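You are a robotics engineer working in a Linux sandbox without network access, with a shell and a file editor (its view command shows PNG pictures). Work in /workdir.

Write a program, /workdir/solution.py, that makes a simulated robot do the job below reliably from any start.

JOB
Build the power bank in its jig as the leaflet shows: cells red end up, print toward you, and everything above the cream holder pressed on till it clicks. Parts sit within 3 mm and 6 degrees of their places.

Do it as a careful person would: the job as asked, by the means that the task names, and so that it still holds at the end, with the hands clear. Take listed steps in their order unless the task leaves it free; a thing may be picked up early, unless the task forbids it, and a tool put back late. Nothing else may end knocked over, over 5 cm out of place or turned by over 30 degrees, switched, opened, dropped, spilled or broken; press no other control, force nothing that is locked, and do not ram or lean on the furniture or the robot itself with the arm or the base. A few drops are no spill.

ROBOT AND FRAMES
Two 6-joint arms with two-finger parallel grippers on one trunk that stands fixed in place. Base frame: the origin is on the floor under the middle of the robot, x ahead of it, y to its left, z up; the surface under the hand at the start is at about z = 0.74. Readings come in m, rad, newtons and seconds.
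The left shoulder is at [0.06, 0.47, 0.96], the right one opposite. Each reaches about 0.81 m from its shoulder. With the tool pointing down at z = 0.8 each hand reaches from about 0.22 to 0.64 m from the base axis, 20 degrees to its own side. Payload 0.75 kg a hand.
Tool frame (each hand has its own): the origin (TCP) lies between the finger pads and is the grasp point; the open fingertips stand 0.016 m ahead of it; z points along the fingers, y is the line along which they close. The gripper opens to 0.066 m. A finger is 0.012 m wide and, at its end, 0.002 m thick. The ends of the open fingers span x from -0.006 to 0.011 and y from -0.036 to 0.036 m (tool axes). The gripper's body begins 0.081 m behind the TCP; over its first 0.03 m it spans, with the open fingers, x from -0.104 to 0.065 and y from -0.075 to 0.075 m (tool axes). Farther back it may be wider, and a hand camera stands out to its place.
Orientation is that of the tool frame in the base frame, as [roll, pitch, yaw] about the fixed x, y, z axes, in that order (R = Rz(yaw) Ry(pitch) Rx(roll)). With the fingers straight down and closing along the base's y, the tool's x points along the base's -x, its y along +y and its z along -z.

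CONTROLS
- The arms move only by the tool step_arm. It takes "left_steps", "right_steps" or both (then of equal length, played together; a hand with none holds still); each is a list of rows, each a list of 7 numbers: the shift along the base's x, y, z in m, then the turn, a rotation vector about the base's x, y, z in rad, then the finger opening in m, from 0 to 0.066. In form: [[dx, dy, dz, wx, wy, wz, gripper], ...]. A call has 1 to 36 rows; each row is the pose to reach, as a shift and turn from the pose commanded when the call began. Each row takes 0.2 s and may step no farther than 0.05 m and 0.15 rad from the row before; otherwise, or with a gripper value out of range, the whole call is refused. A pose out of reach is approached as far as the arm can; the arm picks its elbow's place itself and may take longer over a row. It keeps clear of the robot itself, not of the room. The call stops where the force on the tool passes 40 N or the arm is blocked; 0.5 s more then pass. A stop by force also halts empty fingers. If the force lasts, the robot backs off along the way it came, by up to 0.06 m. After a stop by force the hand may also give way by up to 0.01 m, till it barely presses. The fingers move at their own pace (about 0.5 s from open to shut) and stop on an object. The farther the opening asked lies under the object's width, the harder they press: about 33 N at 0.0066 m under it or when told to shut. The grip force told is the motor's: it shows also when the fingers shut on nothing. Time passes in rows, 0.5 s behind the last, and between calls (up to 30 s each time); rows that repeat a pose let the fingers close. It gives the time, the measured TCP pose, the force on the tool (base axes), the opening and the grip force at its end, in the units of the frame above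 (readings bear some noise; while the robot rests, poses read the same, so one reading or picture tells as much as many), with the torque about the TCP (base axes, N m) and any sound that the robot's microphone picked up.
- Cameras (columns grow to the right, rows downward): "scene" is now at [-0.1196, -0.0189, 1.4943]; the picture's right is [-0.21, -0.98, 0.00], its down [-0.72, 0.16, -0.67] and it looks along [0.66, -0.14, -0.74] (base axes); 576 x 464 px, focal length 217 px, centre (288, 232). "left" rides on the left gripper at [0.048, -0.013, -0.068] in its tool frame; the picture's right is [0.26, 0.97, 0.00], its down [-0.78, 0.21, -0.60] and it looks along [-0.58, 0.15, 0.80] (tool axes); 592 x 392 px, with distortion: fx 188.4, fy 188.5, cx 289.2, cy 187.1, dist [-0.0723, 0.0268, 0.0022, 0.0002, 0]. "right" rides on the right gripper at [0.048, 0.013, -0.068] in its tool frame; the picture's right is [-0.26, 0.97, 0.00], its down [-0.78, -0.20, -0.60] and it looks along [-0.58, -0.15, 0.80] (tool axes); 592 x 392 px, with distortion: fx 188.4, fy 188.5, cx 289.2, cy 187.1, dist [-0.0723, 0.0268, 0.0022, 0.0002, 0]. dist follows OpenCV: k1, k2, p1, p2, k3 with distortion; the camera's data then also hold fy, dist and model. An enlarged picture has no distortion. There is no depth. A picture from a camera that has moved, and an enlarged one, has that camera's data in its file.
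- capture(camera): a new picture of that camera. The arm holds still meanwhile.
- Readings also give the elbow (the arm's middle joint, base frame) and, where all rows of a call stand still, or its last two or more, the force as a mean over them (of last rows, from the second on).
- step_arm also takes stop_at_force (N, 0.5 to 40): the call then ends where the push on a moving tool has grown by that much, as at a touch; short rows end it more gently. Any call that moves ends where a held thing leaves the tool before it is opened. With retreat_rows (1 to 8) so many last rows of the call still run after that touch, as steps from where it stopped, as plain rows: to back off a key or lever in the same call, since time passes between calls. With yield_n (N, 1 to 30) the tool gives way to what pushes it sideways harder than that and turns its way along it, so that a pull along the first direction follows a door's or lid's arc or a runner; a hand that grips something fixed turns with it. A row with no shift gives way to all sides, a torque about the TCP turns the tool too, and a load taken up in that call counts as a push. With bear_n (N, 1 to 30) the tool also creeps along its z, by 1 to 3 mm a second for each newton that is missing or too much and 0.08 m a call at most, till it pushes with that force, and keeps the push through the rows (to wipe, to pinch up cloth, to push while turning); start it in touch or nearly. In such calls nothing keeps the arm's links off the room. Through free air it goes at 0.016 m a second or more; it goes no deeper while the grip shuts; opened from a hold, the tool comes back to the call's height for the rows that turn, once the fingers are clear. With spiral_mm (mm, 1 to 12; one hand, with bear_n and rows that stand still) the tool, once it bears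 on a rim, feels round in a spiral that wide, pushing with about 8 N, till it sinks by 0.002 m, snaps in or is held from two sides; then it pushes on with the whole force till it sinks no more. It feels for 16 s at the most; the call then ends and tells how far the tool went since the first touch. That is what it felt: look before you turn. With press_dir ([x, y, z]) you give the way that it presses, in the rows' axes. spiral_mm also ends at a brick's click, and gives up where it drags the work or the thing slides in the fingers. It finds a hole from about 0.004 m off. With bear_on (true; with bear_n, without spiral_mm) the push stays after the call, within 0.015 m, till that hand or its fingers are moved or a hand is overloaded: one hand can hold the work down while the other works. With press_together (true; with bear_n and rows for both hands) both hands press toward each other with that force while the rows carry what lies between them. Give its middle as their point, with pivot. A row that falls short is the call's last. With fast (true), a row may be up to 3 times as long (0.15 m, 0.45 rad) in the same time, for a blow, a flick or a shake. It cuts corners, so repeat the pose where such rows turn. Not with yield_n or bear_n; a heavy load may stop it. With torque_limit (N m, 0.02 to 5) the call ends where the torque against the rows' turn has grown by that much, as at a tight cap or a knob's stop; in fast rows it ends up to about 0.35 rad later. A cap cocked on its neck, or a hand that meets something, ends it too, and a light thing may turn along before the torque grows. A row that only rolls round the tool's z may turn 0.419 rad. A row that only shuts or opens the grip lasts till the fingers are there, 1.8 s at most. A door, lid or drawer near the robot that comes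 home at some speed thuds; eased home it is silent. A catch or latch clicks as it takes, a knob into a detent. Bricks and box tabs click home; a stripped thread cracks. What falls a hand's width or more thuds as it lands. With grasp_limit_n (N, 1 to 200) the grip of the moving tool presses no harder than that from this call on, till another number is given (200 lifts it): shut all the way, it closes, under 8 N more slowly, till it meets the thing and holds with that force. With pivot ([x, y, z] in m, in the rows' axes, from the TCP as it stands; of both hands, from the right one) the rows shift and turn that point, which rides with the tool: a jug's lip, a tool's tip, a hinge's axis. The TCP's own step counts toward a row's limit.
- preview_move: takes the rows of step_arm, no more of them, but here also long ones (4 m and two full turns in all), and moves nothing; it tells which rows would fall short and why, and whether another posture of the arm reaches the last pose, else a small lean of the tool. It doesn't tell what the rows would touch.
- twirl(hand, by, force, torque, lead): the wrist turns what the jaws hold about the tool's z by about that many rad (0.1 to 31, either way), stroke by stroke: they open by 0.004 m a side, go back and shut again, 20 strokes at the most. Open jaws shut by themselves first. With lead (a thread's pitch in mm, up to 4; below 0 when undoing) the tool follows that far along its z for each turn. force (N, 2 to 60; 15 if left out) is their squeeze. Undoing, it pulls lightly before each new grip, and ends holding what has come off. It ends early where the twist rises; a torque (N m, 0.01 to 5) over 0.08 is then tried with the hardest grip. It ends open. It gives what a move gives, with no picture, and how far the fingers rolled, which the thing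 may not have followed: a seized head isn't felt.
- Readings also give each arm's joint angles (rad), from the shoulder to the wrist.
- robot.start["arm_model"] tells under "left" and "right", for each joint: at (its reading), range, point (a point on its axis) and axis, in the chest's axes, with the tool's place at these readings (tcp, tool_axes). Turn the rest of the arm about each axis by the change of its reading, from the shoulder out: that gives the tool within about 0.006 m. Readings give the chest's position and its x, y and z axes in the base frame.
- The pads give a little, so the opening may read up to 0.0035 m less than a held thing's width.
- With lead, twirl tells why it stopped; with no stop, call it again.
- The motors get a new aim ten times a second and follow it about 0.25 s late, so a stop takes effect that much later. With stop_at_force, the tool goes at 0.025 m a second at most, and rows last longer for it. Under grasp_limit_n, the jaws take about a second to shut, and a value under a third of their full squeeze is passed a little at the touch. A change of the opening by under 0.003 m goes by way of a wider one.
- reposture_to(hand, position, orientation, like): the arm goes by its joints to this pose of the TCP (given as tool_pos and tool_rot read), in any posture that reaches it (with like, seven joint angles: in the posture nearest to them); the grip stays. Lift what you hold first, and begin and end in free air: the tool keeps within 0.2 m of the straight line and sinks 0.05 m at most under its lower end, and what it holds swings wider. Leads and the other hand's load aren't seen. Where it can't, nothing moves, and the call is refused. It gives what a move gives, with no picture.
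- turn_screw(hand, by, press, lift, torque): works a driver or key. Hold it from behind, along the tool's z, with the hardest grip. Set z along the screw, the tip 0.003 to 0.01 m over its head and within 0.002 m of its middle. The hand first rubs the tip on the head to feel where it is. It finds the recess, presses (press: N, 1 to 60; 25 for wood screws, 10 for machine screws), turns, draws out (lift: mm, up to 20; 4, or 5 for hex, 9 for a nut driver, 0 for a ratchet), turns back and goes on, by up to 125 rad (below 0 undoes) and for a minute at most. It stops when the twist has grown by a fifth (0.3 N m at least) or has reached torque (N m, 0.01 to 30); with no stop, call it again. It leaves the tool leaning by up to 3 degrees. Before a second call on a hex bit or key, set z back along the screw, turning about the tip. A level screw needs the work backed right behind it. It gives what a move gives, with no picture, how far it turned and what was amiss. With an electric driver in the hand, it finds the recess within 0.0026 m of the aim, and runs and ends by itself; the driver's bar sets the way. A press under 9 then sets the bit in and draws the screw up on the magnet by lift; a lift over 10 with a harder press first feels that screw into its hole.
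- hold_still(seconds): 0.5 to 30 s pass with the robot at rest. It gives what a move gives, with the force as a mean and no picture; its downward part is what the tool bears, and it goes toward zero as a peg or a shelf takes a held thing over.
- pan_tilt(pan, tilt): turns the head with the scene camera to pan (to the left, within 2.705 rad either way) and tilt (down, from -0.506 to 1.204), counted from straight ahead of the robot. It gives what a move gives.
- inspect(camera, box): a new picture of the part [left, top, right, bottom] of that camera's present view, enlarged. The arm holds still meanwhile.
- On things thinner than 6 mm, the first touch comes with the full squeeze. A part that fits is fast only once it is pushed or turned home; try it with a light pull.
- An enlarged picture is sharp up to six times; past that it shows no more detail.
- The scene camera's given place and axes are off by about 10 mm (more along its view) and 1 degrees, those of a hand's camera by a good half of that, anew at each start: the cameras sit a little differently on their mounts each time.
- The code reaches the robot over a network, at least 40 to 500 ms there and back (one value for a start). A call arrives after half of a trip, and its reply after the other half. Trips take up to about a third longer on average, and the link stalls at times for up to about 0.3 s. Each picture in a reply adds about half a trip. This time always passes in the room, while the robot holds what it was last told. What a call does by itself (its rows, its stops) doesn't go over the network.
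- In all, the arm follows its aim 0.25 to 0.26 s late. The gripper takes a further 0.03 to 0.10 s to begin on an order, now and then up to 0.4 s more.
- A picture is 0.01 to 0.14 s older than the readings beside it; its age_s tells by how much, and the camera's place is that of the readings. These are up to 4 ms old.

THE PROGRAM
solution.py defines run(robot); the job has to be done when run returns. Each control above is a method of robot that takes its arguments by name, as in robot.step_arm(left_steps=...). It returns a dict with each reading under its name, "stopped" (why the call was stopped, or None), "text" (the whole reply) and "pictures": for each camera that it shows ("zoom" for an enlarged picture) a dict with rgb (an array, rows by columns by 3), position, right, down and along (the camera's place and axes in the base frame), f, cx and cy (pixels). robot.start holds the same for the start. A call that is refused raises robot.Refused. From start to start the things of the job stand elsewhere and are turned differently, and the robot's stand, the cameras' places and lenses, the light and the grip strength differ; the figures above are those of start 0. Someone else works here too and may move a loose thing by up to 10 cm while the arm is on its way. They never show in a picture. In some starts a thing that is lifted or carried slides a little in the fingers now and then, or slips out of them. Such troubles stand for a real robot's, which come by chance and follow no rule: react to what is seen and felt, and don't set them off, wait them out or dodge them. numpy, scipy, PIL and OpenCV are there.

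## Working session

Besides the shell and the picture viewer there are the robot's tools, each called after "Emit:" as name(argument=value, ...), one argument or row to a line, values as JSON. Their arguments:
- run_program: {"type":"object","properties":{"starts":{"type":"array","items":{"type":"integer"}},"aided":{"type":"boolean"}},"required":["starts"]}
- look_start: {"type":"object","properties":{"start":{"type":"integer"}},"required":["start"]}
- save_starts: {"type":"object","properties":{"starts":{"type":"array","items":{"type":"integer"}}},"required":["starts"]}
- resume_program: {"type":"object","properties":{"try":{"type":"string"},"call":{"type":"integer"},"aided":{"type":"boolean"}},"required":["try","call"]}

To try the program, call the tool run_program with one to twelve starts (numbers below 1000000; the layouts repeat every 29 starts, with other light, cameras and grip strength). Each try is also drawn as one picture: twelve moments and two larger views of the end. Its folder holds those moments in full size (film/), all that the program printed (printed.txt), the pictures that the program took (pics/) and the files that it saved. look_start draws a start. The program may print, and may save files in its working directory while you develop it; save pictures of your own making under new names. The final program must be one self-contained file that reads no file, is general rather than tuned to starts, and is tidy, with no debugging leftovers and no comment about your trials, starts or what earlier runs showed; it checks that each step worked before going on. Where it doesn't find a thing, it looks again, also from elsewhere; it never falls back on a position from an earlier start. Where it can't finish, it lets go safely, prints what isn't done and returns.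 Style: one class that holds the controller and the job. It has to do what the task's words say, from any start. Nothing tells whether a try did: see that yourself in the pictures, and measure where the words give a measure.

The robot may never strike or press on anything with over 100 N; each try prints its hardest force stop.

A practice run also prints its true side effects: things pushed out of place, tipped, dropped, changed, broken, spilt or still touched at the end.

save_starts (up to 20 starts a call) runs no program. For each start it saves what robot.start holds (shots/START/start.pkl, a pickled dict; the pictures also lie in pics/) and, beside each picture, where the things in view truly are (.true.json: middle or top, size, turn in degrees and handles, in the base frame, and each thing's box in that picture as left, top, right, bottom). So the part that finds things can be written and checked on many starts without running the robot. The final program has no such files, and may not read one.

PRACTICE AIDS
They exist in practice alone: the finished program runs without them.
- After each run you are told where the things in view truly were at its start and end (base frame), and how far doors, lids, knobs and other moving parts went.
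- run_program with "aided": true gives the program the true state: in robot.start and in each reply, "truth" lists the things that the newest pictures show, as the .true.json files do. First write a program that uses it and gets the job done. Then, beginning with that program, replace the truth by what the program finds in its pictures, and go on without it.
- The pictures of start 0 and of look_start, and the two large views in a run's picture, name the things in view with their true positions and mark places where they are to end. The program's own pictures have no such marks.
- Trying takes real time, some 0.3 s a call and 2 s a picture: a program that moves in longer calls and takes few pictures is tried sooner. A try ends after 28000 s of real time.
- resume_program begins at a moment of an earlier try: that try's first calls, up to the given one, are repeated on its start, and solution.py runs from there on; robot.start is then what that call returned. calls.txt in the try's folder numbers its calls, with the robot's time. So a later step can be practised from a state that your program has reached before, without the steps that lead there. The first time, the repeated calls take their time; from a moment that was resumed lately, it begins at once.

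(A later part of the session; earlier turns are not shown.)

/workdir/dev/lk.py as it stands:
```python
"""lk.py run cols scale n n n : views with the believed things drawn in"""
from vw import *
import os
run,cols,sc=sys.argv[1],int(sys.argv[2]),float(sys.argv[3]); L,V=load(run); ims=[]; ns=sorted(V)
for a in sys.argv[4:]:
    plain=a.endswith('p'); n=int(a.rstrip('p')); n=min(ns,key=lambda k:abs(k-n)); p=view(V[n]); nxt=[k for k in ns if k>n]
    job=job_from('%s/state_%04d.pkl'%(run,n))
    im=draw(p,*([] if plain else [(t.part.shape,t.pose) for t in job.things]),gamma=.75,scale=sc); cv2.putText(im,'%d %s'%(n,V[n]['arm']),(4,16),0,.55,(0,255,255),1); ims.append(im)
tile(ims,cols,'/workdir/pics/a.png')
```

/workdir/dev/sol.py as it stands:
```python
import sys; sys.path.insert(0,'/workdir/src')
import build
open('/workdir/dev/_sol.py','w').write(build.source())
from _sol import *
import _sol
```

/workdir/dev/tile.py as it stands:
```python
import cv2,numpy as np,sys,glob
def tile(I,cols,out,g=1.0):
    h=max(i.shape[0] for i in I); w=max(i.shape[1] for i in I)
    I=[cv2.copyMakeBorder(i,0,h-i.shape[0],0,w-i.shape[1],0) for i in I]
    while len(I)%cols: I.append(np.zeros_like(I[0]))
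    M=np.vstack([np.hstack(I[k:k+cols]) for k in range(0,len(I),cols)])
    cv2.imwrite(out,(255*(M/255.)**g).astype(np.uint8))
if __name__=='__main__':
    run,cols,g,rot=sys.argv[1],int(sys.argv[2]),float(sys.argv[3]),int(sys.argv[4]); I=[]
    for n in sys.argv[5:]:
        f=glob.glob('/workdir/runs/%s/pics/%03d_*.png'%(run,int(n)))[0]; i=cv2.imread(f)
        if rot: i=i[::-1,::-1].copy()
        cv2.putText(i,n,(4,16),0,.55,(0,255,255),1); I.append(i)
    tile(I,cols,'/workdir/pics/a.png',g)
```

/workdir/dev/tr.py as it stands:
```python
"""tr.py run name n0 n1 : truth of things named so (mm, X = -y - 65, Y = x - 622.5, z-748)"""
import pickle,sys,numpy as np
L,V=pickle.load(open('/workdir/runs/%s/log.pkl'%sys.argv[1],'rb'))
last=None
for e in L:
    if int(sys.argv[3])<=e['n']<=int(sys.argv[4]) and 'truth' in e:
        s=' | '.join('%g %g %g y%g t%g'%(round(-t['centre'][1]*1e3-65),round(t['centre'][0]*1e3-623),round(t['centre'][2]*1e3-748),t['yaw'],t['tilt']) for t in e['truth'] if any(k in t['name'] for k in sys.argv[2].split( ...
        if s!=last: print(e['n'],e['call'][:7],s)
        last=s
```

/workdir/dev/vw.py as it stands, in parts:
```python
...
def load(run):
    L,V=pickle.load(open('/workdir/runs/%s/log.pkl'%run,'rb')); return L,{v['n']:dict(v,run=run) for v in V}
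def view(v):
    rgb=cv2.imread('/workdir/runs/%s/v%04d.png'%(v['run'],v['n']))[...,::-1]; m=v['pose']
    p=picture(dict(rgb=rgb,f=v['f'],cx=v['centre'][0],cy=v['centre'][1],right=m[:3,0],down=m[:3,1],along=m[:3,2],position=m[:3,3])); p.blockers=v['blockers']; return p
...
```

```bash
cd /workdir/runs; awk '/^== rail/{n++} n==2' 036_start11/log.txt | cut -c1-150 | head -24; echo; awk '/^== rail/{n++} n==2' 036_start17/log.txt | cut -c1-150 | head -8; cd ../dev; ./py tr.py 036_start11 rail 600 700; ./py tr.py 036_start17 rail,board,display 570 640;  ./py tr.py 036_start0 cell 97 170 | cut -c1-60 | head; grep -n "fell short" -B6 ../runs/036_start11/log.txt | cut -c1-150 | head -40
```

```text
== rail [ 0. 22. 57.] call 615 real 1089 owed 0
   examined rail 1.61 [ -1.    1.5  -0.6 -14.2  21.1  16.9] tilt 92
  chart [11.8 14.8]
  pick 47.9 left [ 1.428  1.584 16.61 ] 0.0088
   625 far 0.81/130 [ 1.5 -0.8  1.6] [-6.  3.  3.] sd [0.6 0.5 0.4] [10.  4.  5.]
   627 near 0.78/106 [-0.   0.1 -0.1] [-1. -1. -1.] sd [0.4 0.3 0.3] [8. 3. 4.]
   629 at  [-1.2  0.5  0.4] [0. 8. 1.] 
   opening 0.0 for 8.8
Snag: the fingers missed the rail.
   gone rail -0.46
     left red 0.17 [-207.  108.   10.] 0.86 rail
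   doubt rail 0.86 [-211.   93.   -1.] rail 0.87
   examined rail 1.09 [   0.1   -1.6   -3.1 -243.7   -5.8   -2.8] tilt 63
  chart [11.8 14.8]
  pick inf
Snag: there is no way to take the rail.
   examined rail 1.20 [  -0.5   -2.    -2.9 -196.8   11.9    9.3] tilt 52
  chart [11.8 14.8]
  pick inf
Snag: there is no way to take the rail.
   examined rail 1.24 [ -0.2   0.2  -0.6 -20.3  -0.6   0.2] tilt 51
  chart [11.8 14.8]
  pick inf
Snag: there is no way to take the rail.

== rail [ 0. 22. 57.] call 584 real 1099 owed 0
   examined rail 1.41 [   0.9    2.8   -5.2  189.1 -357.6  -13.6] tilt 69
  chart [ 7.4 10.4]
  pick inf
Snag: there is no way to take the rail.
   examined rail 1.20 [   1.4    2.3   -1.7   64.1 -165.4   -8.5] tilt 59
  chart [ 7.4 10.4]
  pick inf
600 step_ar 1 -21 69 y-90 t0 | -207 78 6 y-106 t90
601 step_ar 0 -21 69 y-90 t0 | -207 78 6 y-106 t90
602 step_ar 0 -22 69 y-90 t0 | -207 78 6 y-106 t90
612 step_ar 0 -22 68 y-90 t1 | -207 78 6 y-106 t90
613 step_ar 0 -22 68 y-90 t0 | -207 78 6 y-106 t90
630 step_ar 0 -22 68 y-90 t0 | -207 81 6 y-84 t81
631 step_ar 0 -22 68 y-90 t0 | -207 80 6 y-84 t85
632 step_ar 0 -22 68 y-90 t0 | -212 117 -1 y-90 t54
570 step_ar -1 -21 69 y90 t1 | -133 33 6 y31 t90 | -61 -209 13 y5 t4 | -100 -55 8 y95 t0
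571 step_ar 0 -21 69 y90 t0 | -133 33 6 y31 t90 | -61 -209 13 y5 t4 | -100 -55 8 y95 t0
580 step_ar 0 -21 69 y90 t1 | -133 33 6 y31 t90 | -61 -209 13 y5 t4 | -100 -55 8 y95 t0
581 step_ar -1 -21 68 y90 t1 | -133 33 6 y31 t90 | -61 -209 13 y5 t4 | -100 -55 8 y95 t0
582 step_ar -1 -21 68 y90 t0 | -133 33 6 y31 t90 | -61 -209 13 y5 t4 | -100 -55 8 y95 t0
97 inspect -360 -175 32 y90 t0 | -308 -175 32 y130 t0 | -256
117 step_ar -359 -176 33 y90 t2 | -308 -175 32 y130 t0 | -25
118 step_ar -346 -138 9 y-176 t90 | -308 -175 32 y130 t0 | -
142 step_ar -346 -138 9 y-176 t90 | -308 -175 33 y130 t0 | -
143 step_ar -346 -138 9 y-176 t90 | -309 -175 32 y140 t0 | -
170 step_ar -346 -138 9 y-176 t90 | -309 -174 33 y140 t1 | -
66-   110 far 0.92/32 [-0.7 -1.3 -1.8] [ -6. -15.   1.] sd [1.1 0.8 0.2] [15. 21. 40.]
67-   112 near 0.85/33 [-0.   0.2  0.2] [-3.  8.  1.] sd [0.8 0.6 0.2] [12. 16. 40.]
68-   116 at  [-0.5  1.   0.6] [ 5. -3.  3.] 
69-   opening 16.9 for 18.5
70-   119 in hand 0.80/44 [-0.6 -0.2  0.8] [12. -4.  0.] sd [0.7 0.6 0.1] [13. 16. 43.]
71-  move left rest 6.0
72:Snag: the left arm fell short.
--
97-   173 far 0.93/33 [-1.2 -0.6 -2.1] [-23.  -1.   1.] sd [1.2 0.6 0.2] [11. 21. 40.]
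98-   175 near 0.88/33 [-0.1  0.   0.2] [-2.  8.  0.] sd [0.9 0.5 0.1] [ 9. 16. 39.]
99-   176 at  [0.3 0.4 0.8] [ 1. -3. -1.] 
100-   opening 16.7 for 18.5
101-   179 in hand 0.81/44 [0.1 0.5 3.9] [ 22. -52.   8.] sd [0.7 0.4 0.1] [10. 18. 38.]
102-  move left rest 4.0
103:Snag: the left arm fell short.
--
145-   264 far 0.95/46 [ 0.4  1.9 -2. ] [29. -8. -2.] sd [0.2 0.9 0.1] [16.  5. 40.]
146-   266 near 0.94/46 [-0.1 -0.1  0.4] [ 2. -0. -0.] sd [0.2 0.6 0.1] [13.  4. 39.]
147-   273 at  [ 0.  -1.  -0.9] [-2.  2.  1.] 
148-   opening 17.1 for 18.5
149-   276 in hand 0.95/40 [-0.2  0.7 -0.8] [-13.  15.  13.] sd [0.2 0.8 0.1] [17.  5. 45.]
150-  move left rest 4.4
151:Snag: the left arm fell short.
```

```bash
cd /workdir/runs; awk '/^== button/{n++} n==1' 036_start12/log.txt | grep -v "stack\|thing\|far\|near\| at \|chart\|lowest" | cut -c1-120 | head -100
```

```text
== button [42.  0. 85.] call 902 real 1461 owed 0
   examined button 1.38 [  0.5   1.4  -2.4 -12.1  -4.2  24.9] tilt 100
  pick 35.9 right [-0.012  1.222  3.475] 0.01
   opening 8.7 for 10.0
   920 in hand 0.75/22 [-1.6 -0.5  0.6] [  7. 129.  -2.] sd [0.2 0.9 0.4] [25. 40. 17.]
   contrast 0.075 920
  move right rest 18.1
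   925 down  [-1.   0.6  1.5] [-0.  3. -1.] 
  pick 13.9 right [-0.     0.086  8.586] 0.01
   opening 8.6 for 10.0
   937 in hand 0.89/16 [-0.1  0.   0. ] [ 8. 32.  3.] sd [0.9 0.4 0.3] [32. 21. 14.]
  move right seat 10.8
   peck 943 [0. 0.] 0.9 [-2.2  0.6 13.8] [1.4 0.1 7.3] [-16. -12.  -3.] [8.9, 5.2, 0.5]
   peck 947 [ 0.  -0.2] 1.0 [-2.2  0.2 12.9] [ 0.9 -0.1  7.3] [-13. -14.  -3.] [9.5, 6.3, -1.3]
   peck 952 [ 0.  -0.5] 1.0 [-1.2 -0.1 15.2] [ 1.3 -0.   7.2] [-14. -12.  -1.] [9.1, 5.2, -0.6]
   peck 959 [ 0.  -0.8] 0.6 [-2.3 -0.9 13.9] [ 0.4 -0.5  5. ] [-18. -17.   3.] [9.7, 4.8, -2.3]
   seated 0.89 [ -0.4   0.4   6.7 -47.3  30.8   2.5]
   seated 0.75 [ -0.6   0.8   5.  -73.3  10.7   3.6]
   press button [ 41.   2. 104.] tilt 33 roll 0
   alight 974 0.8 [-0.7  0.9  3.9] [-0.5  0.3 -0.1]
    F 1.0 [-1.2 -0.8  0.2] [-8.4, -5.0, 1.8]
    F 2.0 [-1.  -0.7  0. ] [-2.8, -2.5, 2.2]
    F 3.0 [-1.  -1.  -0.3] [0.2, -0.1, 4.4]
    F 4.0 [-0.4 -0.4 -0.6] [1.4, 0.6, 4.4]
    F 5.0 [-0.1 -0.6 -0.8] [-1.6, 0.0, 5.7]
    F 6.0 [ 0.2 -0.8 -0.7] [-0.8, -0.2, 7.9]
   seated 0.84 [ -0.6   0.2   6.3 -13.2  -1.4   0.4]
   press button [ 41.   0. 106.] tilt 33 roll 0
   alight 991 0.7 [-0.6 -0.   3.6] [-0.4  0.6  0.1]
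    F 1.2 [-0.3  0.1 -0.9] [0.7, 0.9, 2.6]
    F 2.3 [ 0.9 -0.5 -2. ] [-5.0, -1.5, 3.4]
    F 3.5 [ 1.6  0.4 -2.3] [-3.3, -1.9, 5.7]
    F 4.6 [ 2.1  0.4 -2.2] [-8.4, -4.3, 5.3]
    F 5.8 [ 2.6  0.9 -2.5] [-1.6, 0.1, 7.7]
    F 7.0 [ 2.8  0.5 -2.6] [-1.2, -0.2, 7.7]
   seated 0.68 [  1.    0.7   5.8 -11.4  36.5   0.1]
   press button [ 43.   1. 105.] tilt 33 roll 0
   alight 1009 0.7 [-0.4 -0.1  4.5] [ 0.1 -0.6  1. ]
    F 1.4 [ 0.3 -1.5 -0.7] [-5.7, -4.3, 2.9]
    F 2.9 [ 0.2 -1.8 -1.1] [-9.2, -6.3, 4.3]
    F 4.3 [-0.  -1.6 -1. ] [1.3, 0.1, 6.9]
    F 5.8 [-0.1 -1.4 -1.2] [4.5, 1.0, 9.0]
    F 7.2 [-0.1 -1.4 -1.4] [5.5, 2.9, 10.9]
    F 8.6 [ 0.8 -3.7 -2.3] [-4.7, -3.6, 12.1]
   seated 0.94 [-0.2  0.1  5.8  1.7 18.3  0.6]
Snag: the button does not go home.
  pick 9.1 right [ 0.    -1.     8.268] 0.01
   opening 9.1 for 10.0
   1038 in hand 0.96/13 [-0.1  0.1  0.1] [17.  1.  2.] sd [0.6 0.6 0.9] [49. 49. 35.]
  move right seat 7.7
   peck 1044 [0. 0.] 0.4 [-2.   0.1 14.6] [ 1.  -0.3  4.4] [-17. -13.  -7.] [13.6, 8.6, -0.5]
   seated 0.92 [ -0.1   0.7   4.9 -13.4   0.4   0. ]
   press button [ 42.   1. 104.] tilt 33 roll 0
   alight 1060 0.6 [-0.3  0.9  4.1] [0.  0.6 0.3]
    F 1.0 [-1.  -0.5 -0.4] [-3.8, -0.9, 1.1]
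    F 2.0 [-0.8 -0.1 -0.9] [-1.2, -0.4, 3.6]
    F 3.0 [ 0.3 -0.6 -1. ] [-9.7, -7.0, 4.0]
    F 4.0 [ 0.8 -0.3 -1.2] [-9.1, -5.3, 4.3]
    F 5.0 [ 1.2 -0.4 -1.4] [-7.9, -4.0, 5.8]
    F 6.0 [ 1.2  0.5 -1.5] [-1.0, -0.1, 6.7]
   seated 0.82 [  0.5   0.4   5.7 -31.1  62.5   1.7]
   press button [ 43.   1. 105.] tilt 33 roll 0
   alight 1075 0.5 [0.1 0.5 3.9] [ 0.4 -0.6  0.6]
    F 1.1 [ 0.1 -0.4 -0.3] [-7.3, -5.2, 3.5]
    F 2.2 [ 0.5 -0.4 -0.4] [-2.0, -1.4, 5.0]
    F 3.3 [ 0.1 -0.8 -0.8] [-4.5, -3.6, 6.6]
    F 4.4 [ 0.3 -1.2 -0.9] [-1.3, -0.6, 8.3]
    F 5.5 [ 1.2 -1.2 -1.2] [-7.4, -4.9, 9.0]
    F 6.7 [ 0.2 -1.7 -1.2] [-2.2, -0.6, 10.5]
   seated 0.91 [ -0.    0.2   5.8 -30.5  35.8   0.9]
   press button [ 42.   1. 105.] tilt 33 roll 0
   alight 1091 0.8 [-0.3  0.9  5.1] [0.7 1.8 0.5]
    F 1.5 [ 0.1  0.  -0.1] [-2.1, -1.6, 3.6]
    F 3.0 [ 2.5  1.  -1. ] [-4.6, -3.6, 3.9]
    F 4.4 [ 3.5  1.3 -1.6] [-5.4, -3.2, 4.3]
    F 5.9 [ 3.6  1.2 -1.7] [-2.8, -3.2, 6.7]
    F 7.4 [ 3.7  1.  -1.8] [3.5, 1.1, 8.0]
    F 8.9 [ 3.5  1.1 -2. ] [1.6, 0.5, 9.6]
   seated 0.91 [  -0.7    0.     6.1 -140.5  304.4    7.2]
   seated 0.93 [  -0.1   -0.1    5.9 -265.3  232.5   31.1]
Snag: the button is not in its seat.
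  pick 16.4 right [-0.707 -0.681  9.993] 0.01
   opening 8.9 for 10.0
   1121 in hand 0.80/24 [-1.   0.1 -0. ] [ 18. -46.  11.] sd [0.3 0.1 1. ] [18. 20. 34.]
  move right seat 3.9
   peck 1130 [0. 0.] 0.9 [-2.   0.6 13.2] [1.  0.7 5.1] [-16. -13.   1.] [11.0, 5.7, -1.8]
   sunk [0.6 0.8 5.3] [ 4. -0. -1.] [11.4, 4.6, -3.1]
   seated 0.96 [ -0.5   0.1   6.7 -26.8  12.3   1.4]
   seated 0.84 [ -0.8   0.4   5.2 -36.6 -14.5   2. ]
   press button [ 41.   1. 105.] tilt 33 roll 0
   alight 1149 0.3 [-0.1  0.5  3.7] [-0.1  0.9  0.3]
    F 1.0 [-0.   0.4 -0.6] [-3.9, -2.3, 2.9]
    F 2.0 [ 1.  -0.1 -1.1] [-10.7, -6.3, 3.8]
    F 3.1 [ 0.7  0.7 -1.4] [-4.7, -2.5, 4.4]
    F 4.1 [ 2.2  0.8 -1.5] [-2.7, -2.0, 5.0]
    F 5.1 [ 2.3  1.  -1.8] [-3.5, -2.4, 6.0]
    F 6.1 [ 2.6  1.3 -1.8] [3.7, 2.1, 7.6]
   seated 0.89 [  -0.1    0.1    5.6 -131.   137.2   -2.3]
   seated 0.87 [   1.2    0.1    5.6 -295.5   46.9   14.3]
Snag: the button is not in its seat.
```

```bash
cd /workdir/dev; grep -n "def faces_right" -A28 ../src/c_zcolour.py; grep -h "contrast" ../runs/03[56]_start*/log.txt | tr -s ' ' | tr '\n' ';' | cut -c1-1500; ./py tr.py 036_start12 button 900 960; ./py lk.py 036_start12 3 0.75 908p 911p 920p 929p 937p 963p
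```

```text
157:def faces_right(part, m, pic):
158-    """Whether the shell's print, the display's stripe or the button's socket is where pose m has it; None if the picture doesn't tell."""
159-    if part is DISPLAY:
160-        both = [face_colours(pic, each, STRIPE, Z) for each in (m, m @ HALF_TURN)]
161-        blues = [np.median(np.log(colours[:, 2] / colours[:, 0])) for colours in both if colours is not None]
162-        print("   blues", np.round(blues, 2))  #D
163-        return blues[0] > blues[1] if len(blues) == 2 and np.ptp(blues) > 0.25 else None
164-    for each in (m, m @ part.twin):
165-        colours = face_colours(pic, each, *((PRINT, -Y) if part is SHELL else (BUTTON_END, Z)))
166-        if colours is not None:
167-            light = np.log(colours.mean(1))
168-            contrast = np.percentile(np.abs(light[3:] - light[:-3]), 85)
169-            print("   contrast %.3f" % contrast, pic.n)  #D
170-            return (contrast > 0.1) == ((each is m) == (part is SHELL))
171-    return None
 contrast 0.012 893; contrast 0.019 1041; contrast 0.008 916; contrast 0.768 812; contrast 0.013 910; contrast 0.013 790; contrast 0.108 916; contrast 0.735 737; contrast 0.018 834; contrast 0.013 696; contrast 0.021 830; contrast 0.720 796; contrast 0.011 895; contrast 0.584 735; contrast 0.021 854; contrast 0.010 770; contrast 0.009 877; contrast 0.005 891; contrast 0.337 768; contrast 0.021 863; contrast 0.718 681; contrast 0.045 790; contrast 0.010 779; contrast 0.017 906; contrast 0.014 798; contrast 0.075 920; contrast 0.645 746; contrast 0.026 844; contrast 0.765 838; contrast 0.031 1082; contrast 0.169 1211; contrast 0.014 889; contrast 0.012 1059; contrast 0.010 776; contrast 0.013 924; contrast 0.009 745; contrast 0.011 891; contrast 0.751 842; contrast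 0.011 902; contrast 0.012 1149; contrast 0.009 804; contrast 0.008 1025;
900 step_ar 
905 inspect 279 112 -3 y-90 t90
918 step_ar 279 113 -2 y-88 t90
919 step_ar 280 113 38 y-86 t89
921 repostu 403 105 361 y-33 t63
922 repostu 32 -236 287 y22 t89
923 repostu -62 -329 22 y24 t91
924 step_ar -63 -329 1 y25 t91
925 step_ar -63 -328 -3 y25 t91
926 step_ar -63 -328 -3 y29 t90
935 step_ar -65 -327 -3 y29 t90
936 step_ar -65 -328 36 y29 t90
938 repostu -38 -165 160 y177 t120
939 repostu 37 5 136 y75 t173
940 step_ar 37 3 113 y75 t173
941 inspect 38 2 112 y75 t173
942 step_ar 43 -2 104 y75 t172
943 step_ar 42 1 98 y73 t174
944 step_ar 42 1 108 y74 t171
946 step_ar 43 -2 103 y74 t171
947 step_ar 42 1 98 y72 t173
948 step_ar 42 0 108 y73 t169
949 step_ar 43 -2 102 y73 t169
950 step_ar 43 -2 104 y73 t169
951 step_ar 43 -1 106 y73 t169
952 step_ar 42 1 98 y72 t173
953 step_ar 43 1 110 y72 t169
954 repostu 42 1 110 y72 t169
958 step_ar 44 -1 108 y72 t174
959 step_ar 42 1 98 y72 t176
960 step_ar 42 1 98 y73 t171
```

View /workdir/pics/a.png

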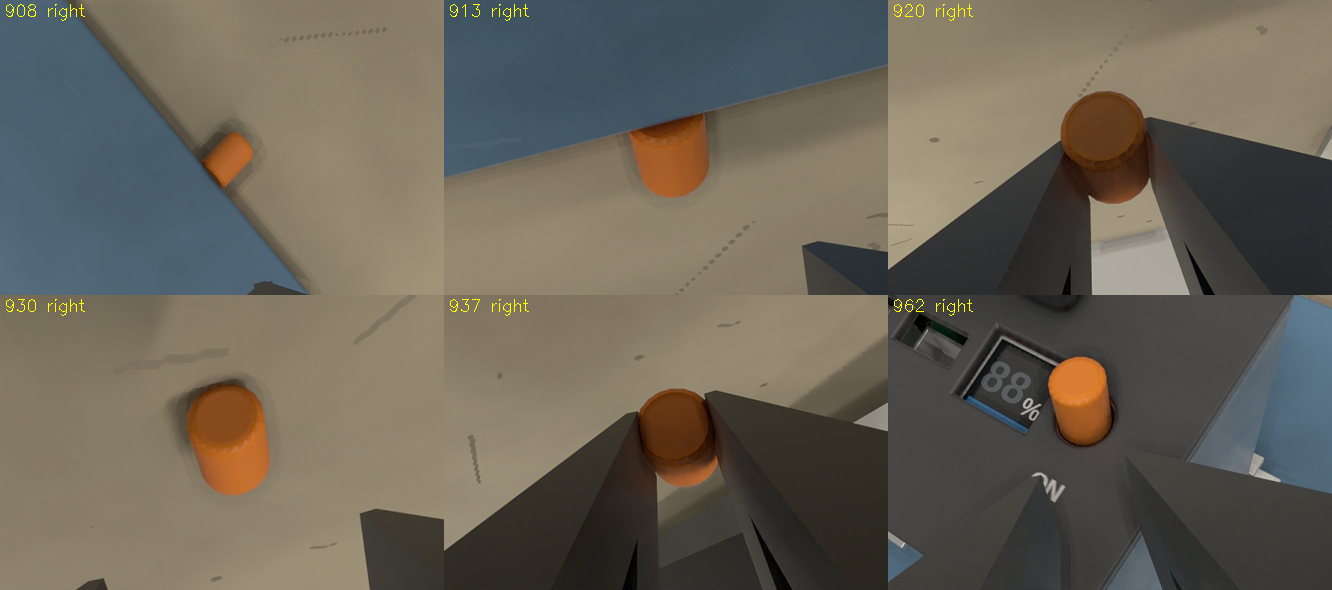

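```bash
cd /workdir/dev; cat > /tmp/b.py <<'EOF'
from vw import *
import re
ims=[]
def crop(run,n,label):
    L,V=load(run); ns=sorted(V); n=min(ns,key=lambda k:abs(k-n)); im=cv2.imread('/workdir/runs/%s/v%04d.png'%(run,n))
    hsv=cv2.cvtColor(im,cv2.COLOR_BGR2HSV); m=(hsv[...,0]>4)&(hsv[...,0]<20)&(hsv[...,1]>170)
    ys,xs=np.nonzero(m)
    if len(xs)<50: return
    cx,cy=np.median(xs),np.median(ys); r=max(np.sqrt(len(xs))*.8,30)
    M=np.array([[130/r,0,130-cx*130/r],[0,130/r,130-cy*130/r]]); o=cv2.warpAffine(im,M,(260,260),flags=cv2.INTER_CUBIC)
    g=np.percentile(im[m].max(1),95); o=np.clip(o*(235/g),0,255).astype(np.uint8)
    cv2.putText(o,'%s %d'%(label,n),(4,16),0,.5,(255,255,255),1); ims.append(o)
for n in (920,937,941,962,966,1038,1041,1047,1121,1133): crop('036_start12',n,'bottom')
for s in (1,4,6,13,15):
    t=open('/workdir/runs/036_start%d/log.txt'%s).read(); t=t[t.index('== button'):]
    n=[int(x) for x in re.findall(r'(\d+) in hand',t)][0]; k=[int(x) for x in re.findall(r'(\d+) stack',t)][1]
    crop('036_start%d'%s,n,'s%d'%s); crop('036_start%d'%s,k,'s%d top'%s)
rows=[np.hstack(ims[i:i+5]+[np.zeros((260,260,3),np.uint8)]*(5-len(ims[i:i+5]))) for i in range(0,len(ims),5)]
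cv2.imwrite('/workdir/pics/a.png',np.vstack(rows))
EOF
./py /tmp/b.py; ls /workdir/start0/pics /workdir/pics | head -40
```

```text
/workdir/pics:
a.png
b.png
m1.png
m2.png
m3.png
m4.png
m5.png
m6.png
m7.png
m8.png
m9.png
s0.png
s1.png
s2.png
s3.png
s4.png
s5.png
s6.png
s7.png
s8.png
s9.png

/workdir/start0/pics:
000_left.json
000_left.png
000_right.json
000_right.png
000_scene.json
000_scene.png
```

View /workdir/pics/a.png

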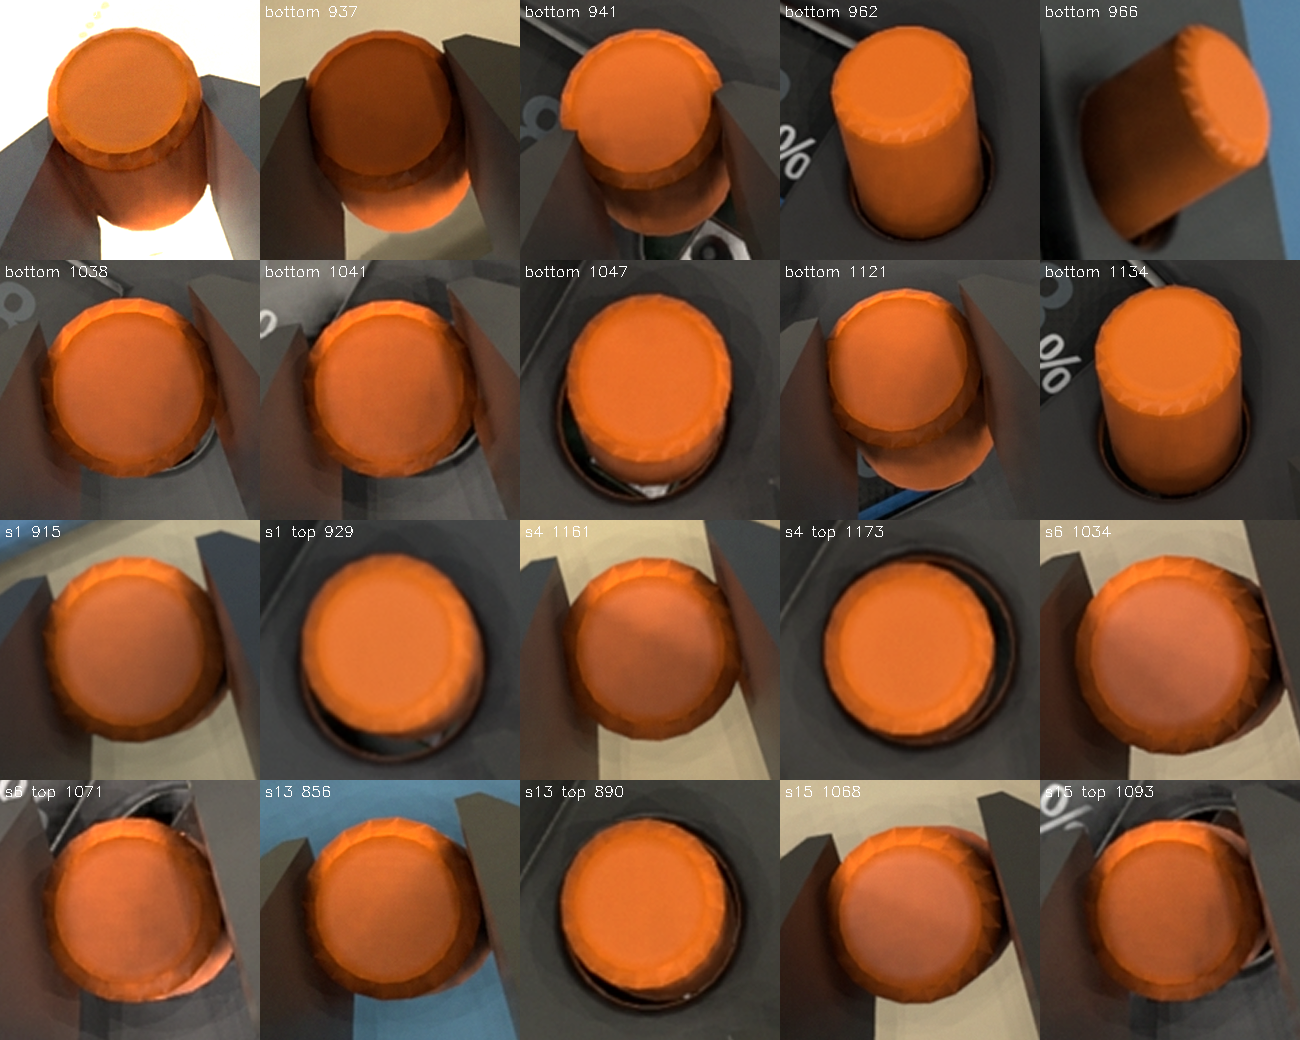

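```bash
cd /workdir/runs; for s in 16 14; do echo "--- $s"; awk '/^== plug/{n++} n==3' 036_start$s/log.txt | grep -v "far\|near\| at \|chart\|examined" | cut -c1-120 | head -42; done
```

```text
--- 16
== plug [-17.   0.  84.] call 1062 real 1693 owed 0
  pick 28.7 right [ 0.     3.818 19.611] 0.016
   opening 15.0 for 16.0
   1088 in hand 0.78/74 [-1.2 -1.   0.7] [ 53. -41. -44.] sd [0.1 0.7 0.3] [11.  7. 17.]
  move right seat 12.2
   lowest 0.004 [-1.7 -1.6 -1.1 -0.6 -0.4 -0.4 -0.4  0.   0.5]
   1095 stack right 0.62/306 [0.5 0.8 1.1] [-3. -2.  3.] sd [0.2 0.4 0.2] [3. 2. 3.]
   1095   thing 0.68/77 [0.2 0.1 0.2] [-6. -0.  1.] sd [0.2 0.5 0.3] [12.  7. 12.]
   1096 stack left 0.66/199 [-2.3 -1.6  0.8] [-19.  23.  21.] sd [0.9 0.4 0.3] [4. 5. 2.]
   1096   thing 0.65/34 [-0.8  0.7 -1. ] [-81.  -6.  16.] sd [2.2 0.3 1.2] [14. 65. 19.]
   alight 1104 0.8 [-0.6  0.2  3.3] [0.4 0.  2.6]
    F 2.0 [-0.  -0.1 -1.1] [-5.7, -5.7, 4.2]
    F 4.0 [-0.  -0.9 -2.7] [5.1, 4.5, 5.9]
    F 6.0 [-0.2 -1.5 -3.8] [6.0, 6.6, 9.1]
   jab 1108 [-1.9  1.2  3.5] [-10.   8.   4.]
   1111 stack right 0.58/212 [ 0.9 -0.  -0.3] [ 0.  3. -1.] sd [0.3 0.6 0.2] [3. 3. 4.]
   1111   thing 0.78/49 [ 0.1 -0.3  2.9] [ 36. -69.  18.] sd [0.2 0.6 0.3] [16. 10. 18.]
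   seated 0.78 [  0.1  -0.3   4.6  36.  -69.   18.5]
   1114 stack left 0.63/213 [ 0.4 -0.5  0.1] [-2. -8.  2.] sd [0.6 0.4 0.2] [4. 2. 1.]
   1114   thing 0.96/32 [ 0.2  0.4 -0.5] [ -8.   0. -37.] sd [0.7 0.3 0.4] [17.  9.  9.]
   seated 0.96 [  0.4   0.1   4.1  26.5 -69.2 -17.9]
   1119 stack right 0.61/231 [-1.5 -1.   0.8] [-0.  0.  1.] sd [0.2 0.4 0.2] [3. 3. 3.]
   press plug [-18.  -0. 108.] tilt 41 roll 0
   alight 1122 0.9 [-0.1 -0.2  2.4] [-1.3 -0.   0.8]
    F 2.0 [ 0.3 -0.5 -0.3] [-8.2, -6.3, 4.8]
    F 4.0 [ 0.1 -1.4 -0.3] [2.3, 1.2, 5.5]
    F 6.0 [-0.2 -2.5 -0.9] [-5.9, -4.9, 8.1]
    F 8.0 [-1.9 -3.2 -2.3] [-6.6, -3.4, 9.1]
    F 10.0 [-2.5 -3.2 -3. ] [7.1, 6.6, 12.3]
    F 12.0 [-2.  -3.8 -3. ] [5.9, 3.5, 12.0]
   1131 stack right 0.63/218 [ 1.1 -0.3 -0.3] [ 0. -1.  3.] sd [0.2 0.5 0.2] [4. 3. 3.]
   1131   thing 0.83/55 [0.9 0.4 0.5] [  83. -224.   15.] sd [0.4 0.8 0.6] [17. 11. 17.]
   seated 0.83 [   0.9    0.4    2.5   83.  -223.7   14.5]
   1134 stack left 0.71/177 [-0.2  0.2 -0. ] [-0. -3.  2.] sd [0.5 0.4 0.2] [4. 2. 2.]
   1134   thing 0.92/26 [-0.   0.2 -0.4] [ -4.   7. -35.] sd [0.7 0.4 0.4] [19. 14. 12.]
   seated 0.92 [   0.8    0.7    2.1   75.5 -218.1  -20. ]
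Snag: the plug is not in its seat.
  pick inf
Snag: there is no way to take the plug.
  pick inf
Snag: there is no way to take the plug.
  pick inf
--- 14
== plug [-17.   0.  84.] call 1375 real 2219 owed 0
  pick 16.9 right [-0.     3.889 19.682] 0.016
   opening 14.6 for 16.0
   1392 in hand 0.76/44 [-0.1  0.5  0.5] [-1. -9.  0.] sd [0.3 0.2 0.9] [ 7. 13. 11.]
  move right seat 10.6
   lowest 0.004 [-1.7 -1.7 -1.5 -1.  -0.6 -0.6 -0.5  0.   0.5]
   1398 stack right 0.69/59 [-2.  -1.4 -0.7] [ 0. -4. 12.] sd [0.4 0.4 0.3] [4. 4. 2.]
   1398   thing 0.83/39 [ 0.4  0.  -0.1] [3. 5. 1.] sd [0.3 0.2 0.7] [ 7. 13. 10.]
   1399 stack left 0.66/320 [-0.2 -1.2 -0.1] [-2.  4. -1.] sd [0.6 0.3 0.2] [3. 2. 2.]
   1399   thing 0.66/55 [ 1.   0.8 -1.3] [ 34. -88. -14.] sd [1.6 0.5 0.8] [ 9. 16. 12.]
   alight 1409 0.5 [-0.6  0.4  3.6] [-0.   0.7  0.4]
    F 2.0 [-0.2 -0.3 -1.8] [-4.8, -7.6, 4.6]
   jab 1411 [ 0.5 -0.   3.6] [-6.  0. -1.]
   1414 stack right 0.68/147 [ 1.  -0.4  0.1] [-0.  2. -5.] sd [0.4 0.4 0.4] [4. 4. 3.]
   1414   thing 0.83/51 [-1.5  0.3  2.7] [ -5. -20.   1.] sd [0.3 0.4 1. ] [16. 19. 11.]
   seated 0.83 [ -1.5   0.3   4.5  -5.1 -20.1   0.6]
   1417 stack left 0.65/276 [ 0.3 -0.4 -0.1] [-2.  1. -1.] sd [0.5 0.3 0.2] [4. 2. 2.]
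   1417   thing 0.92/45 [-0.1 -0.1 -0.3] [ 7. -4. 14.] sd [0.6 0.2 0.4] [12. 10.  8.]
   seated 0.92 [ -1.6   0.3   4.3   1.7 -23.9  14.4]
   1422 stack right 0.66/207 [0.6 0.9 2. ] [-0.  5. -3.] sd [0.3 0.5 0.2] [4. 3. 4.]
   press plug [-19.   0. 108.] tilt 41 roll 0
   alight 1428 0.4 [-0.1  0.5  3.2] [-0.3  2.8  2.2]
    F 2.0 [ 0.7 -0.1 -1.2] [-4.1, -2.3, 4.3]
    F 4.0 [ 4.4  0.7 -3.4] [0.7, -0.9, 4.2]
    F 6.0 [ 6.   0.4 -4.7] [-8.1, -6.1, 8.4]
    F 8.0 [ 6.   0.4 -4.8] [0.8, -0.3, 9.5]
    F 10.0 [ 6.2  0.2 -4.8] [2.5, 0.3, 12.7]
    F 12.0 [ 6.4  0.2 -4.8] [2.0, -0.3, 13.6]
   1437 stack right 0.66/225 [-0.1  0.1 -0.1] [-0.  2. -1.] sd [0.3 0.5 0.2] [4. 3. 3.]
   1437   thing 0.94/54 [-3.4  0.5  1. ] [-78. 311.  48.] sd [0.4 0.7 0.6] [15. 12. 13.]
   seated 0.94 [ -3.4   0.5   3.1 -77.9 310.9  47.7]
   1440 stack left 0.66/254 [ 0.2 -0.1 -0.6] [-2.  1.  0.] sd [0.4 0.3 0.2] [3. 2. 1.]
   1440   thing 0.88/20 [-0.  -0.3  0.4] [ -6. -31.  10.] sd [0.7 0.4 0.4] [20. 13. 28.]
   seated 0.88 [ -3.4   0.2   3.5 -86.5 279.4  55.8]
Snag: the plug is not in its seat.
  pick 41.5 right [-0.833  3.657 22.555] 0.016
   opening 0.0 for 16.0
Snag: the fingers missed the plug.
  pick inf
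Snag: there is no way to take the plug.
  pick inf
Snag: there is no way to take the plug.
```

```bash
cd /workdir/runs; for s in 13; do echo "--- $s"; awk '/^== button/{n++} n>=1' 036_start$s/log.txt | grep "^==\|SOUND\|seated\|press\|jab\|Snag" | cut -c1-90 | head -70; done; for s in 1 4 6 15 18; do echo "--- $s"; awk '/^== button/{n++} n>=1' 036_start$s/log.txt | awk '/^== /{printf "\n%s %s %s: ", $2,$3,$4} /^   press/{printf "P(%s t%s) ", $2, $(NF-2)} /^   jab/{printf "J "} /^    F/{f=$2; if(s!=""){printf "%s@%s ", s, f; s=""}} /SOUND/{$1="";$2="";$3=""; gsub(/ /,""); s=s $0} /^   seated/{if(s!=""){printf "%s@off ", s; s=""}; gsub(/\[/,""); printf "h%s ", $5} /Snag/{printf "SNAG "} END{print ""}'; done
```

```text
--- 13
== button [42.  0. 85.] call 837 real 1420 owed 0
   seated 0.97 [ 0.1  0.3  3.4 -6.6  7.1  0. ]
   press button [ 42.   0. 103.] tilt 33 roll 0
   seated 0.90 [-0.  -0.1  1.5 11.1  6.4  0.6]
   press button [ 42.  -0. 101.] tilt 33 roll 0
  SOUND 917 heard snap
   seated 0.90 [-0.2 -0.1  0.2 12.5  0.3  0.1]
== plug [ 3.  0. 84.] call 920 real 1534 owed 0
   jab 959 [1.4 1.2 8.5] [-5. 10. -5.]
   seated 0.88 [ -4.3 -17.3   2.2  22.5 115.6 150.6]
   seated 0.74 [ -4.5 -16.9   0.6  -1.1  43.4 130.5]
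Snag: the plug is not in its seat.
   jab 998 [-3.3  0.  -0.7] [-14.  -6.  -6.]
   seated 0.89 [ 1.5 -0.2 -1.1 -6.7  7.2 65.3]
   press plug [  5.  -0. 103.] tilt 33 roll 0
   seated 0.82 [ 1.3  0.1 -1.  -7.5 -5.  52.7]
   press plug [  4.   0. 103.] tilt 33 roll 0
   seated 0.73 [  1.1   0.3  -1.1 -14.1 -15.8  41.5]
   press plug [  4.   1. 103.] tilt 41 roll 0
   seated 0.71 [  1.    0.3  -1.1 -18.6 -23.3  42.6]
   press plug [  3.   0. 104.] tilt 41 roll 0
   press button [42.  0. 99.] tilt 33 roll 0
  SOUND 1088 heard pop
   press lid [-4. -9. 95.] tilt 65 roll 90
   press lid [  0.  19. 108.] tilt 41 roll 0
   press shell [  0. -36.  92.] tilt 33 roll 0
   press display [24.  0. 91.] tilt 33 roll 0
== plug [-37.   0.  84.] call 1159 real 1833 owed 2
  SOUND 1226 heard snap
  SOUND 1228 heard snap
   jab 1232 [0.  0.4 1.2] [-9.  3. -4.]
   seated 0.91 [ 0.5  0.2  0.8 17.4 12.3 12.6]
   press plug [-37.   0. 104.] tilt 41 roll 0
   press plug [  3.   0. 104.] tilt 33 roll 0
   press button [42.  0. 99.] tilt 33 roll 0
  SOUND 1279 heard pop
   press lid [-4. -9. 95.] tilt 65 roll 90
   press lid [  0.  19. 108.] tilt 41 roll 0
   press shell [  0. -36.  92.] tilt 25 roll 0
   press display [24.  0. 91.] tilt 33 roll 0
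== plug [-17.   0.  84.] call 1360 real 2185 owed 2
  SOUND 1391 heard snap
   jab 1396 [0.5 0.8 2.9] [-8.  3. -5.]
   seated 0.74 [  0.2  -0.1   2.9  10.2  88.1 -36.3]
   press plug [-15.  -0. 106.] tilt 41 roll 0
  SOUND 1413 heard snap
   seated 0.86 [ 0.6  0.1  1.1 41.  36.  -5.6]
   press plug [-17.   0. 104.] tilt 41 roll 0
   press plug [-37.   0. 104.] tilt 41 roll 0
   press plug [  3.   0. 104.] tilt 33 roll 0
   press button [42.  0. 99.] tilt 33 roll 0
  SOUND 1481 heard pop
   press lid [-4. -9. 95.] tilt 65 roll 90
   press lid [  0.  19. 108.] tilt 41 roll 0
   press shell [  0. -36.  92.] tilt 25 roll 0
   press display [24.  0. 91.] tilt 33 roll 0
   press plug [-17.   0. 104.] tilt 41 roll 0
  SOUND 1575 heard snap
   press plug [-37.   0. 104.] tilt 41 roll 0
   press plug [  3.   0. 104.] tilt 33 roll 0
  SOUND 1604 heard pop
   press button [42.  0. 99.] tilt 33 roll 0
   press lid [-4. -9. 95.] tilt 65 roll 90
   press lid [  0.  19. 108.] tilt 41 roll 0
   press shell [  0. -36.  92.] tilt 25 roll 0
   press display [24.  0. 91.] tilt 33 roll 0
--- 1

button [42. 0.: h3.8 P(button t25) h2.1 P(button t33) h-0.9 P(button t33) h-1.1 P(button t33) P(lid t33) P(lid t41) P(shell t25) P(display t33) P(board t33) 
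plug [ 3.: snap@10.0 J h0.8 P(plug t33) P(button t25) snap@4.0 P(lid t65) pop@3.0 P(lid t41) P(shell t25) P(display t33) 
plug [-37. 0.: snap@1.1 snap@5.6 J pop@off h3.5 P(plug t41) snap@off h1.4 
plug [-17. 0.: SNAG J snappop@off h3.1 P(plug t41) snap@6.0 h1.1 
EXTRA button 55: P(button t57) pop@3.4 P(plug t57) 
EXTRA button 0: P(button t33) snap@1.7 pop@6.8 P(plug t41) snap@2.0 
EXTRA plug 0: P(plug t41) 
EXTRA plug 55: P(plug t57) 
--- 4

button [42. 0.: h2.7 P(button t57) snap@6.0 h-1.1 
plug [ 3.: pop@12.0 J h1. P(plug t57) snap@2.0 snap@4.0 
plug [-37. 0.: J h3.4 P(plug t57) h3. h2.2 SNAG J h3.6 P(plug t57) h1.1 P(plug t57) snap@off h0.4 
plug [-17. 0.: J h1.6 P(plug t57) snap@4.0 h0.2 
EXTRA plug 55: P(plug t57) 
EXTRA plug 0: P(plug t41) 
EXTRA button 0: P(button t25) pop@3.4 P(plug t41) snap@2.0 
EXTRA button 55: P(button t57) pop@6.8 P(plug t57) snap@2.0 
--- 6

button [42. 0.: h3.3 P(button t57) snap@5.0 h0.3 
plug [ 3.: snap@6.0 J h1.6 
plug [-37. 0.: snap@2.3 J h1. 
plug [-17. 0.: J snappop,pop@off h2.4 P(plug t57) snap@2.0 h0.5 P(plug t57) P(plug t57) P(plug t57) P(button t57) pop@5.0 P(lid t65) P(lid t41) P(shell t57) P(display t57) snap@3.5 P(plug t57) snap@2.0 
EXTRA plug 55: P(plug t57) 
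EXTRA plug 0: P(plug t41) 
EXTRA button 0: P(button t33) pop@3.4 P(plug t41) 
EXTRA button 55: P(button t57) snap@1.7 pop@3.4 P(plug t57) snap@2.0 
--- 15

button [42. 0.: h4. P(button t57) snap@6.0 h0.2 
plug [ 3.: snap@6.0 J h1.1 
plug [-37. 0.: snap@6.8 J h0.8 
plug [-17. 0.: J h2.7 P(plug t57) snap@2.0 h1.2 
EXTRA button 55: P(button t57) pop@5.1 P(plug t57) 
EXTRA button 0: P(button t33) snap@1.7 pop@6.8 P(plug t41) snap@2.0 
EXTRA plug 0: P(plug t41) 
EXTRA plug 55: P(plug t57) 
--- 18

button [42. 0.: h5.6 P(button t33) snap@4.0 h-0.3 
plug [ 3.: snap@8.0 J pop@off h2. P(plug t33) snap@off h0.3 
plug [-37. 0.: snap@1.1 J h1.4 
plug [-17. 0.: J h2.9 P(plug t41) h1.6 P(plug t41) snap@2.3 h1.2 
EXTRA plug 55: P(plug t57) 
EXTRA plug 0: P(plug t41) 
EXTRA button 0: P(button t25) pop@5.1 P(plug t41) 
EXTRA button 55: P(button t57) snap@1.7 pop@5.1 P(plug t57) 
```

```bash
cd /workdir/runs; awk '/^== button/{n++} /^== plug/{n++} n==1' 036_start1/log.txt | grep -v "far\|near\| at \|chart\|examined\|stack\|thing" | cut -c1-100 | head -44; cd ../dev; ./py tr.py 036_start1 button,board,lid 915 1000 | cut -c1-110 | tail -32
```

```text
== button [42.  0. 85.] call 900 real 1570 owed 0
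   contrast 0.017 906
  pick 6.9 right [0.259 0.966 8.268] 0.01
   opening 8.2 for 10.0
   915 in hand 0.86/12 [0.2 0.1 0.3] [ 4. -2.  0.] sd [0.5 0.7 1. ] [57. 41. 35.]
  move right seat 6.2
   lowest 0.004375 [-1.3 -1.4 -1.1 -1.4 -1.1 -0.4  0.2  0.8  1.4]
   peck 925 [0. 0.] 4.1 [-4.9  0.4 10.9] [0.2 0.9 4.5] [-15.  -9.   4.] [14.6, 8.2, -1.1]
   sunk [0.4 0.9 4.7] [-4.  3.  0.] [13.8, 8.9, -2.3]
   seated 0.82 [  0.1   0.5   3.8 -12.    3.2   0. ]
   press button [ 42.   1. 103.] tilt 25 roll 0
   alight 936 0.4 [-0.3  0.1  3.5] [-0.5  0.3  0.4]
    F 1.0 [ 0.9  0.2 -0.6] [-15.4, -9.2, 0.8]
    F 2.0 [ 0.8 -0.2 -2.1] [-13.6, -8.8, 1.5]
    F 3.0 [ 0.2  0.9 -2.3] [12.5, 8.1, 5.8]
    F 4.0 [ 0.8  0.6 -2.4] [3.7, 2.1, 6.5]
    F 5.0 [ 2.  -0.5 -2.5] [-10.5, -6.1, 3.6]
    F 6.0 [ 2.2 -0.9 -2.9] [-10.9, -5.2, 5.0]
   seated 0.76 [0.  0.  2.1 2.2 0.2 0.1]
   press button [ 42.  -0. 101.] tilt 33 roll 0
   alight 951 0.7 [0.1 0.6 4.4] [ 0.5  0.1 -0.1]
    F 1.1 [-0.1 -0.1 -0.2] [1.4, -0.7, 5.3]
    F 2.3 [ 0.3 -0.3 -0.3] [-1.5, -1.9, 5.5]
    F 3.4 [ 0.4 -0.6 -0.6] [1.4, 0.0, 7.4]
    F 4.6 [ 0.9 -0.8 -1. ] [2.1, 0.6, 8.7]
    F 5.7 [ 0.9 -1.4 -1.5] [3.1, 1.6, 9.3]
    F 6.9 [ 1.2 -1.6 -4.2] [6.8, 4.0, 11.0]
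   seated 0.65 [ 0.2 -0.1 -0.9  2.7  1.   0.6]
   press button [42. -0. 98.] tilt 33 roll 0
   alight 967 0.5 [-0.1  0.1  3.4] [0.  0.  0.6]
    F 1.5 [ 0.6 -0.5 -0.9] [0.7, 1.3, 5.2]
    F 3.0 [ 0.8 -1.  -1.3] [-3.1, -1.3, 6.0]
    F 4.5 [ 1.  -0.9 -1.5] [-1.8, -0.2, 6.8]
    F 6.0 [ 1.4 -1.2 -1.6] [-6.7, -2.9, 7.8]
    F 7.4 [ 1.5 -1.5 -1.8] [-4.1, -1.4, 9.6]
    F 8.9 [ 1.4 -1.4 -1.9] [5.1, 3.5, 11.6]
   seated 0.74 [ 0.4  0.1 -1.1 -4.6 11.9 -0.2]
   press button [42.  0. 99.] tilt 33 roll 0
   alight 983 1.0 [-0.1  1.2  3.2] [-0.4  0.5  0. ]
    F 1.0 [-1.   0.7  0.2] [-4.4, -3.5, 3.1]
    F 2.0 [-0.7 -0.6 -0.6] [-9.1, -5.1, 3.5]
    F 3.0 [-1.4  0.2 -0.6] [5.1, 2.6, 5.4]
    F 4.0 [-1.1 -0.6 -0.8] [-7.5, -5.7, 5.7]
    F 5.0 [-1.3 -0.7 -0.9] [-6.7, -2.6, 6.4]
927 step_ar 1 -1 79 y-89 t0 | 1 -1 97 y-90 t0 | 42 0 96 y-157 t4
937 step_ar 1 -1 79 y-89 t0 | 1 -1 97 y-90 t0 | 42 0 96 y-157 t5
938 step_ar 1 -1 79 y-89 t0 | 1 -1 97 y-90 t0 | 42 0 94 y-155 t3
939 step_ar 1 -1 79 y-89 t0 | 1 -1 97 y-90 t0 | 42 0 94 y-156 t1
940 step_ar 1 -1 79 y-89 t0 | 1 -1 97 y-90 t0 | 42 0 94 y-156 t2
941 step_ar 1 -1 79 y-89 t0 | 1 -1 97 y-90 t0 | 43 0 94 y-155 t9
942 step_ar 1 -1 79 y-89 t0 | 1 -1 97 y-90 t0 | 43 0 94 y-153 t10
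943 step_ar 1 -1 79 y-89 t0 | 1 -1 97 y-90 t0 | 42 0 95 y-154 t2
951 step_ar 1 -1 79 y-89 t0 | 1 -1 97 y-90 t0 | 42 0 94 y-154 t2
953 step_ar 1 -1 79 y-89 t0 | 1 -1 97 y-90 t0 | 42 0 94 y-154 t5
954 step_ar 1 -1 79 y-89 t0 | 1 -1 97 y-90 t0 | 42 0 94 y-154 t8
955 step_ar 1 -1 79 y-89 t0 | 1 -1 97 y-90 t0 | 43 0 94 y-154 t10
956 step_ar 1 -1 79 y-89 t0 | 1 -1 97 y-90 t0 | 43 0 94 y-154 t13
957 step_ar 1 -1 79 y-89 t0 | 1 -1 97 y-90 t0 | 42 0 91 y-149 t13
958 step_ar 1 -1 79 y-89 t0 | 1 -1 97 y-90 t0 | 42 0 91 y-150 t10
959 step_ar 1 -1 79 y-89 t0 | 1 -1 97 y-90 t0 | 42 0 92 y-150 t5
967 step_ar 1 -1 79 y-89 t0 | 1 -1 97 y-90 t0 | 42 0 92 y-150 t6
968 step_ar 1 0 79 y-89 t0 | 1 0 97 y-90 t0 | 42 0 91 y-149 t10
969 step_ar 1 -1 79 y-89 t0 | 1 -1 97 y-90 t0 | 42 0 91 y-149 t13
970 step_ar 1 -1 79 y-89 t0 | 1 -1 97 y-90 t0 | 43 0 91 y-149 t13
971 step_ar 1 -1 79 y-89 t0 | 1 -1 97 y-90 t0 | 43 -1 91 y-148 t13
973 step_ar 1 -1 79 y-89 t0 | 1 -1 97 y-90 t0 | 43 -1 91 y-148 t14
974 step_ar 1 -1 79 y-89 t0 | 1 -1 97 y-90 t0 | 42 0 91 y-148 t6
975 step_ar 1 -1 79 y-89 t0 | 1 -1 97 y-90 t0 | 43 0 92 y-148 t5
983 step_ar 1 -1 79 y-89 t0 | 1 -1 97 y-90 t0 | 43 0 92 y-148 t7
984 step_ar 1 -1 79 y-89 t0 | 1 -1 97 y-90 t0 | 42 0 92 y-148 t4
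985 step_ar 1 -1 79 y-89 t0 | 1 -1 97 y-90 t0 | 42 -1 91 y-148 t11
986 step_ar 1 -1 79 y-89 t0 | 1 -1 97 y-90 t0 | 42 0 91 y-148 t7
987 step_ar 1 -1 79 y-89 t0 | 1 -1 97 y-90 t0 | 42 -1 91 y-147 t11
988 step_ar 1 -1 79 y-89 t0 | 1 -1 97 y-90 t0 | 42 -1 91 y-147 t12
990 step_ar 1 -1 79 y-89 t0 | 1 -1 97 y-90 t0 | 42 0 92 y-148 t8
991 step_ar 1 -1 79 y-89 t0 | 1 -1 97 y-90 t0 | 42 0 92 y-147 t5
```

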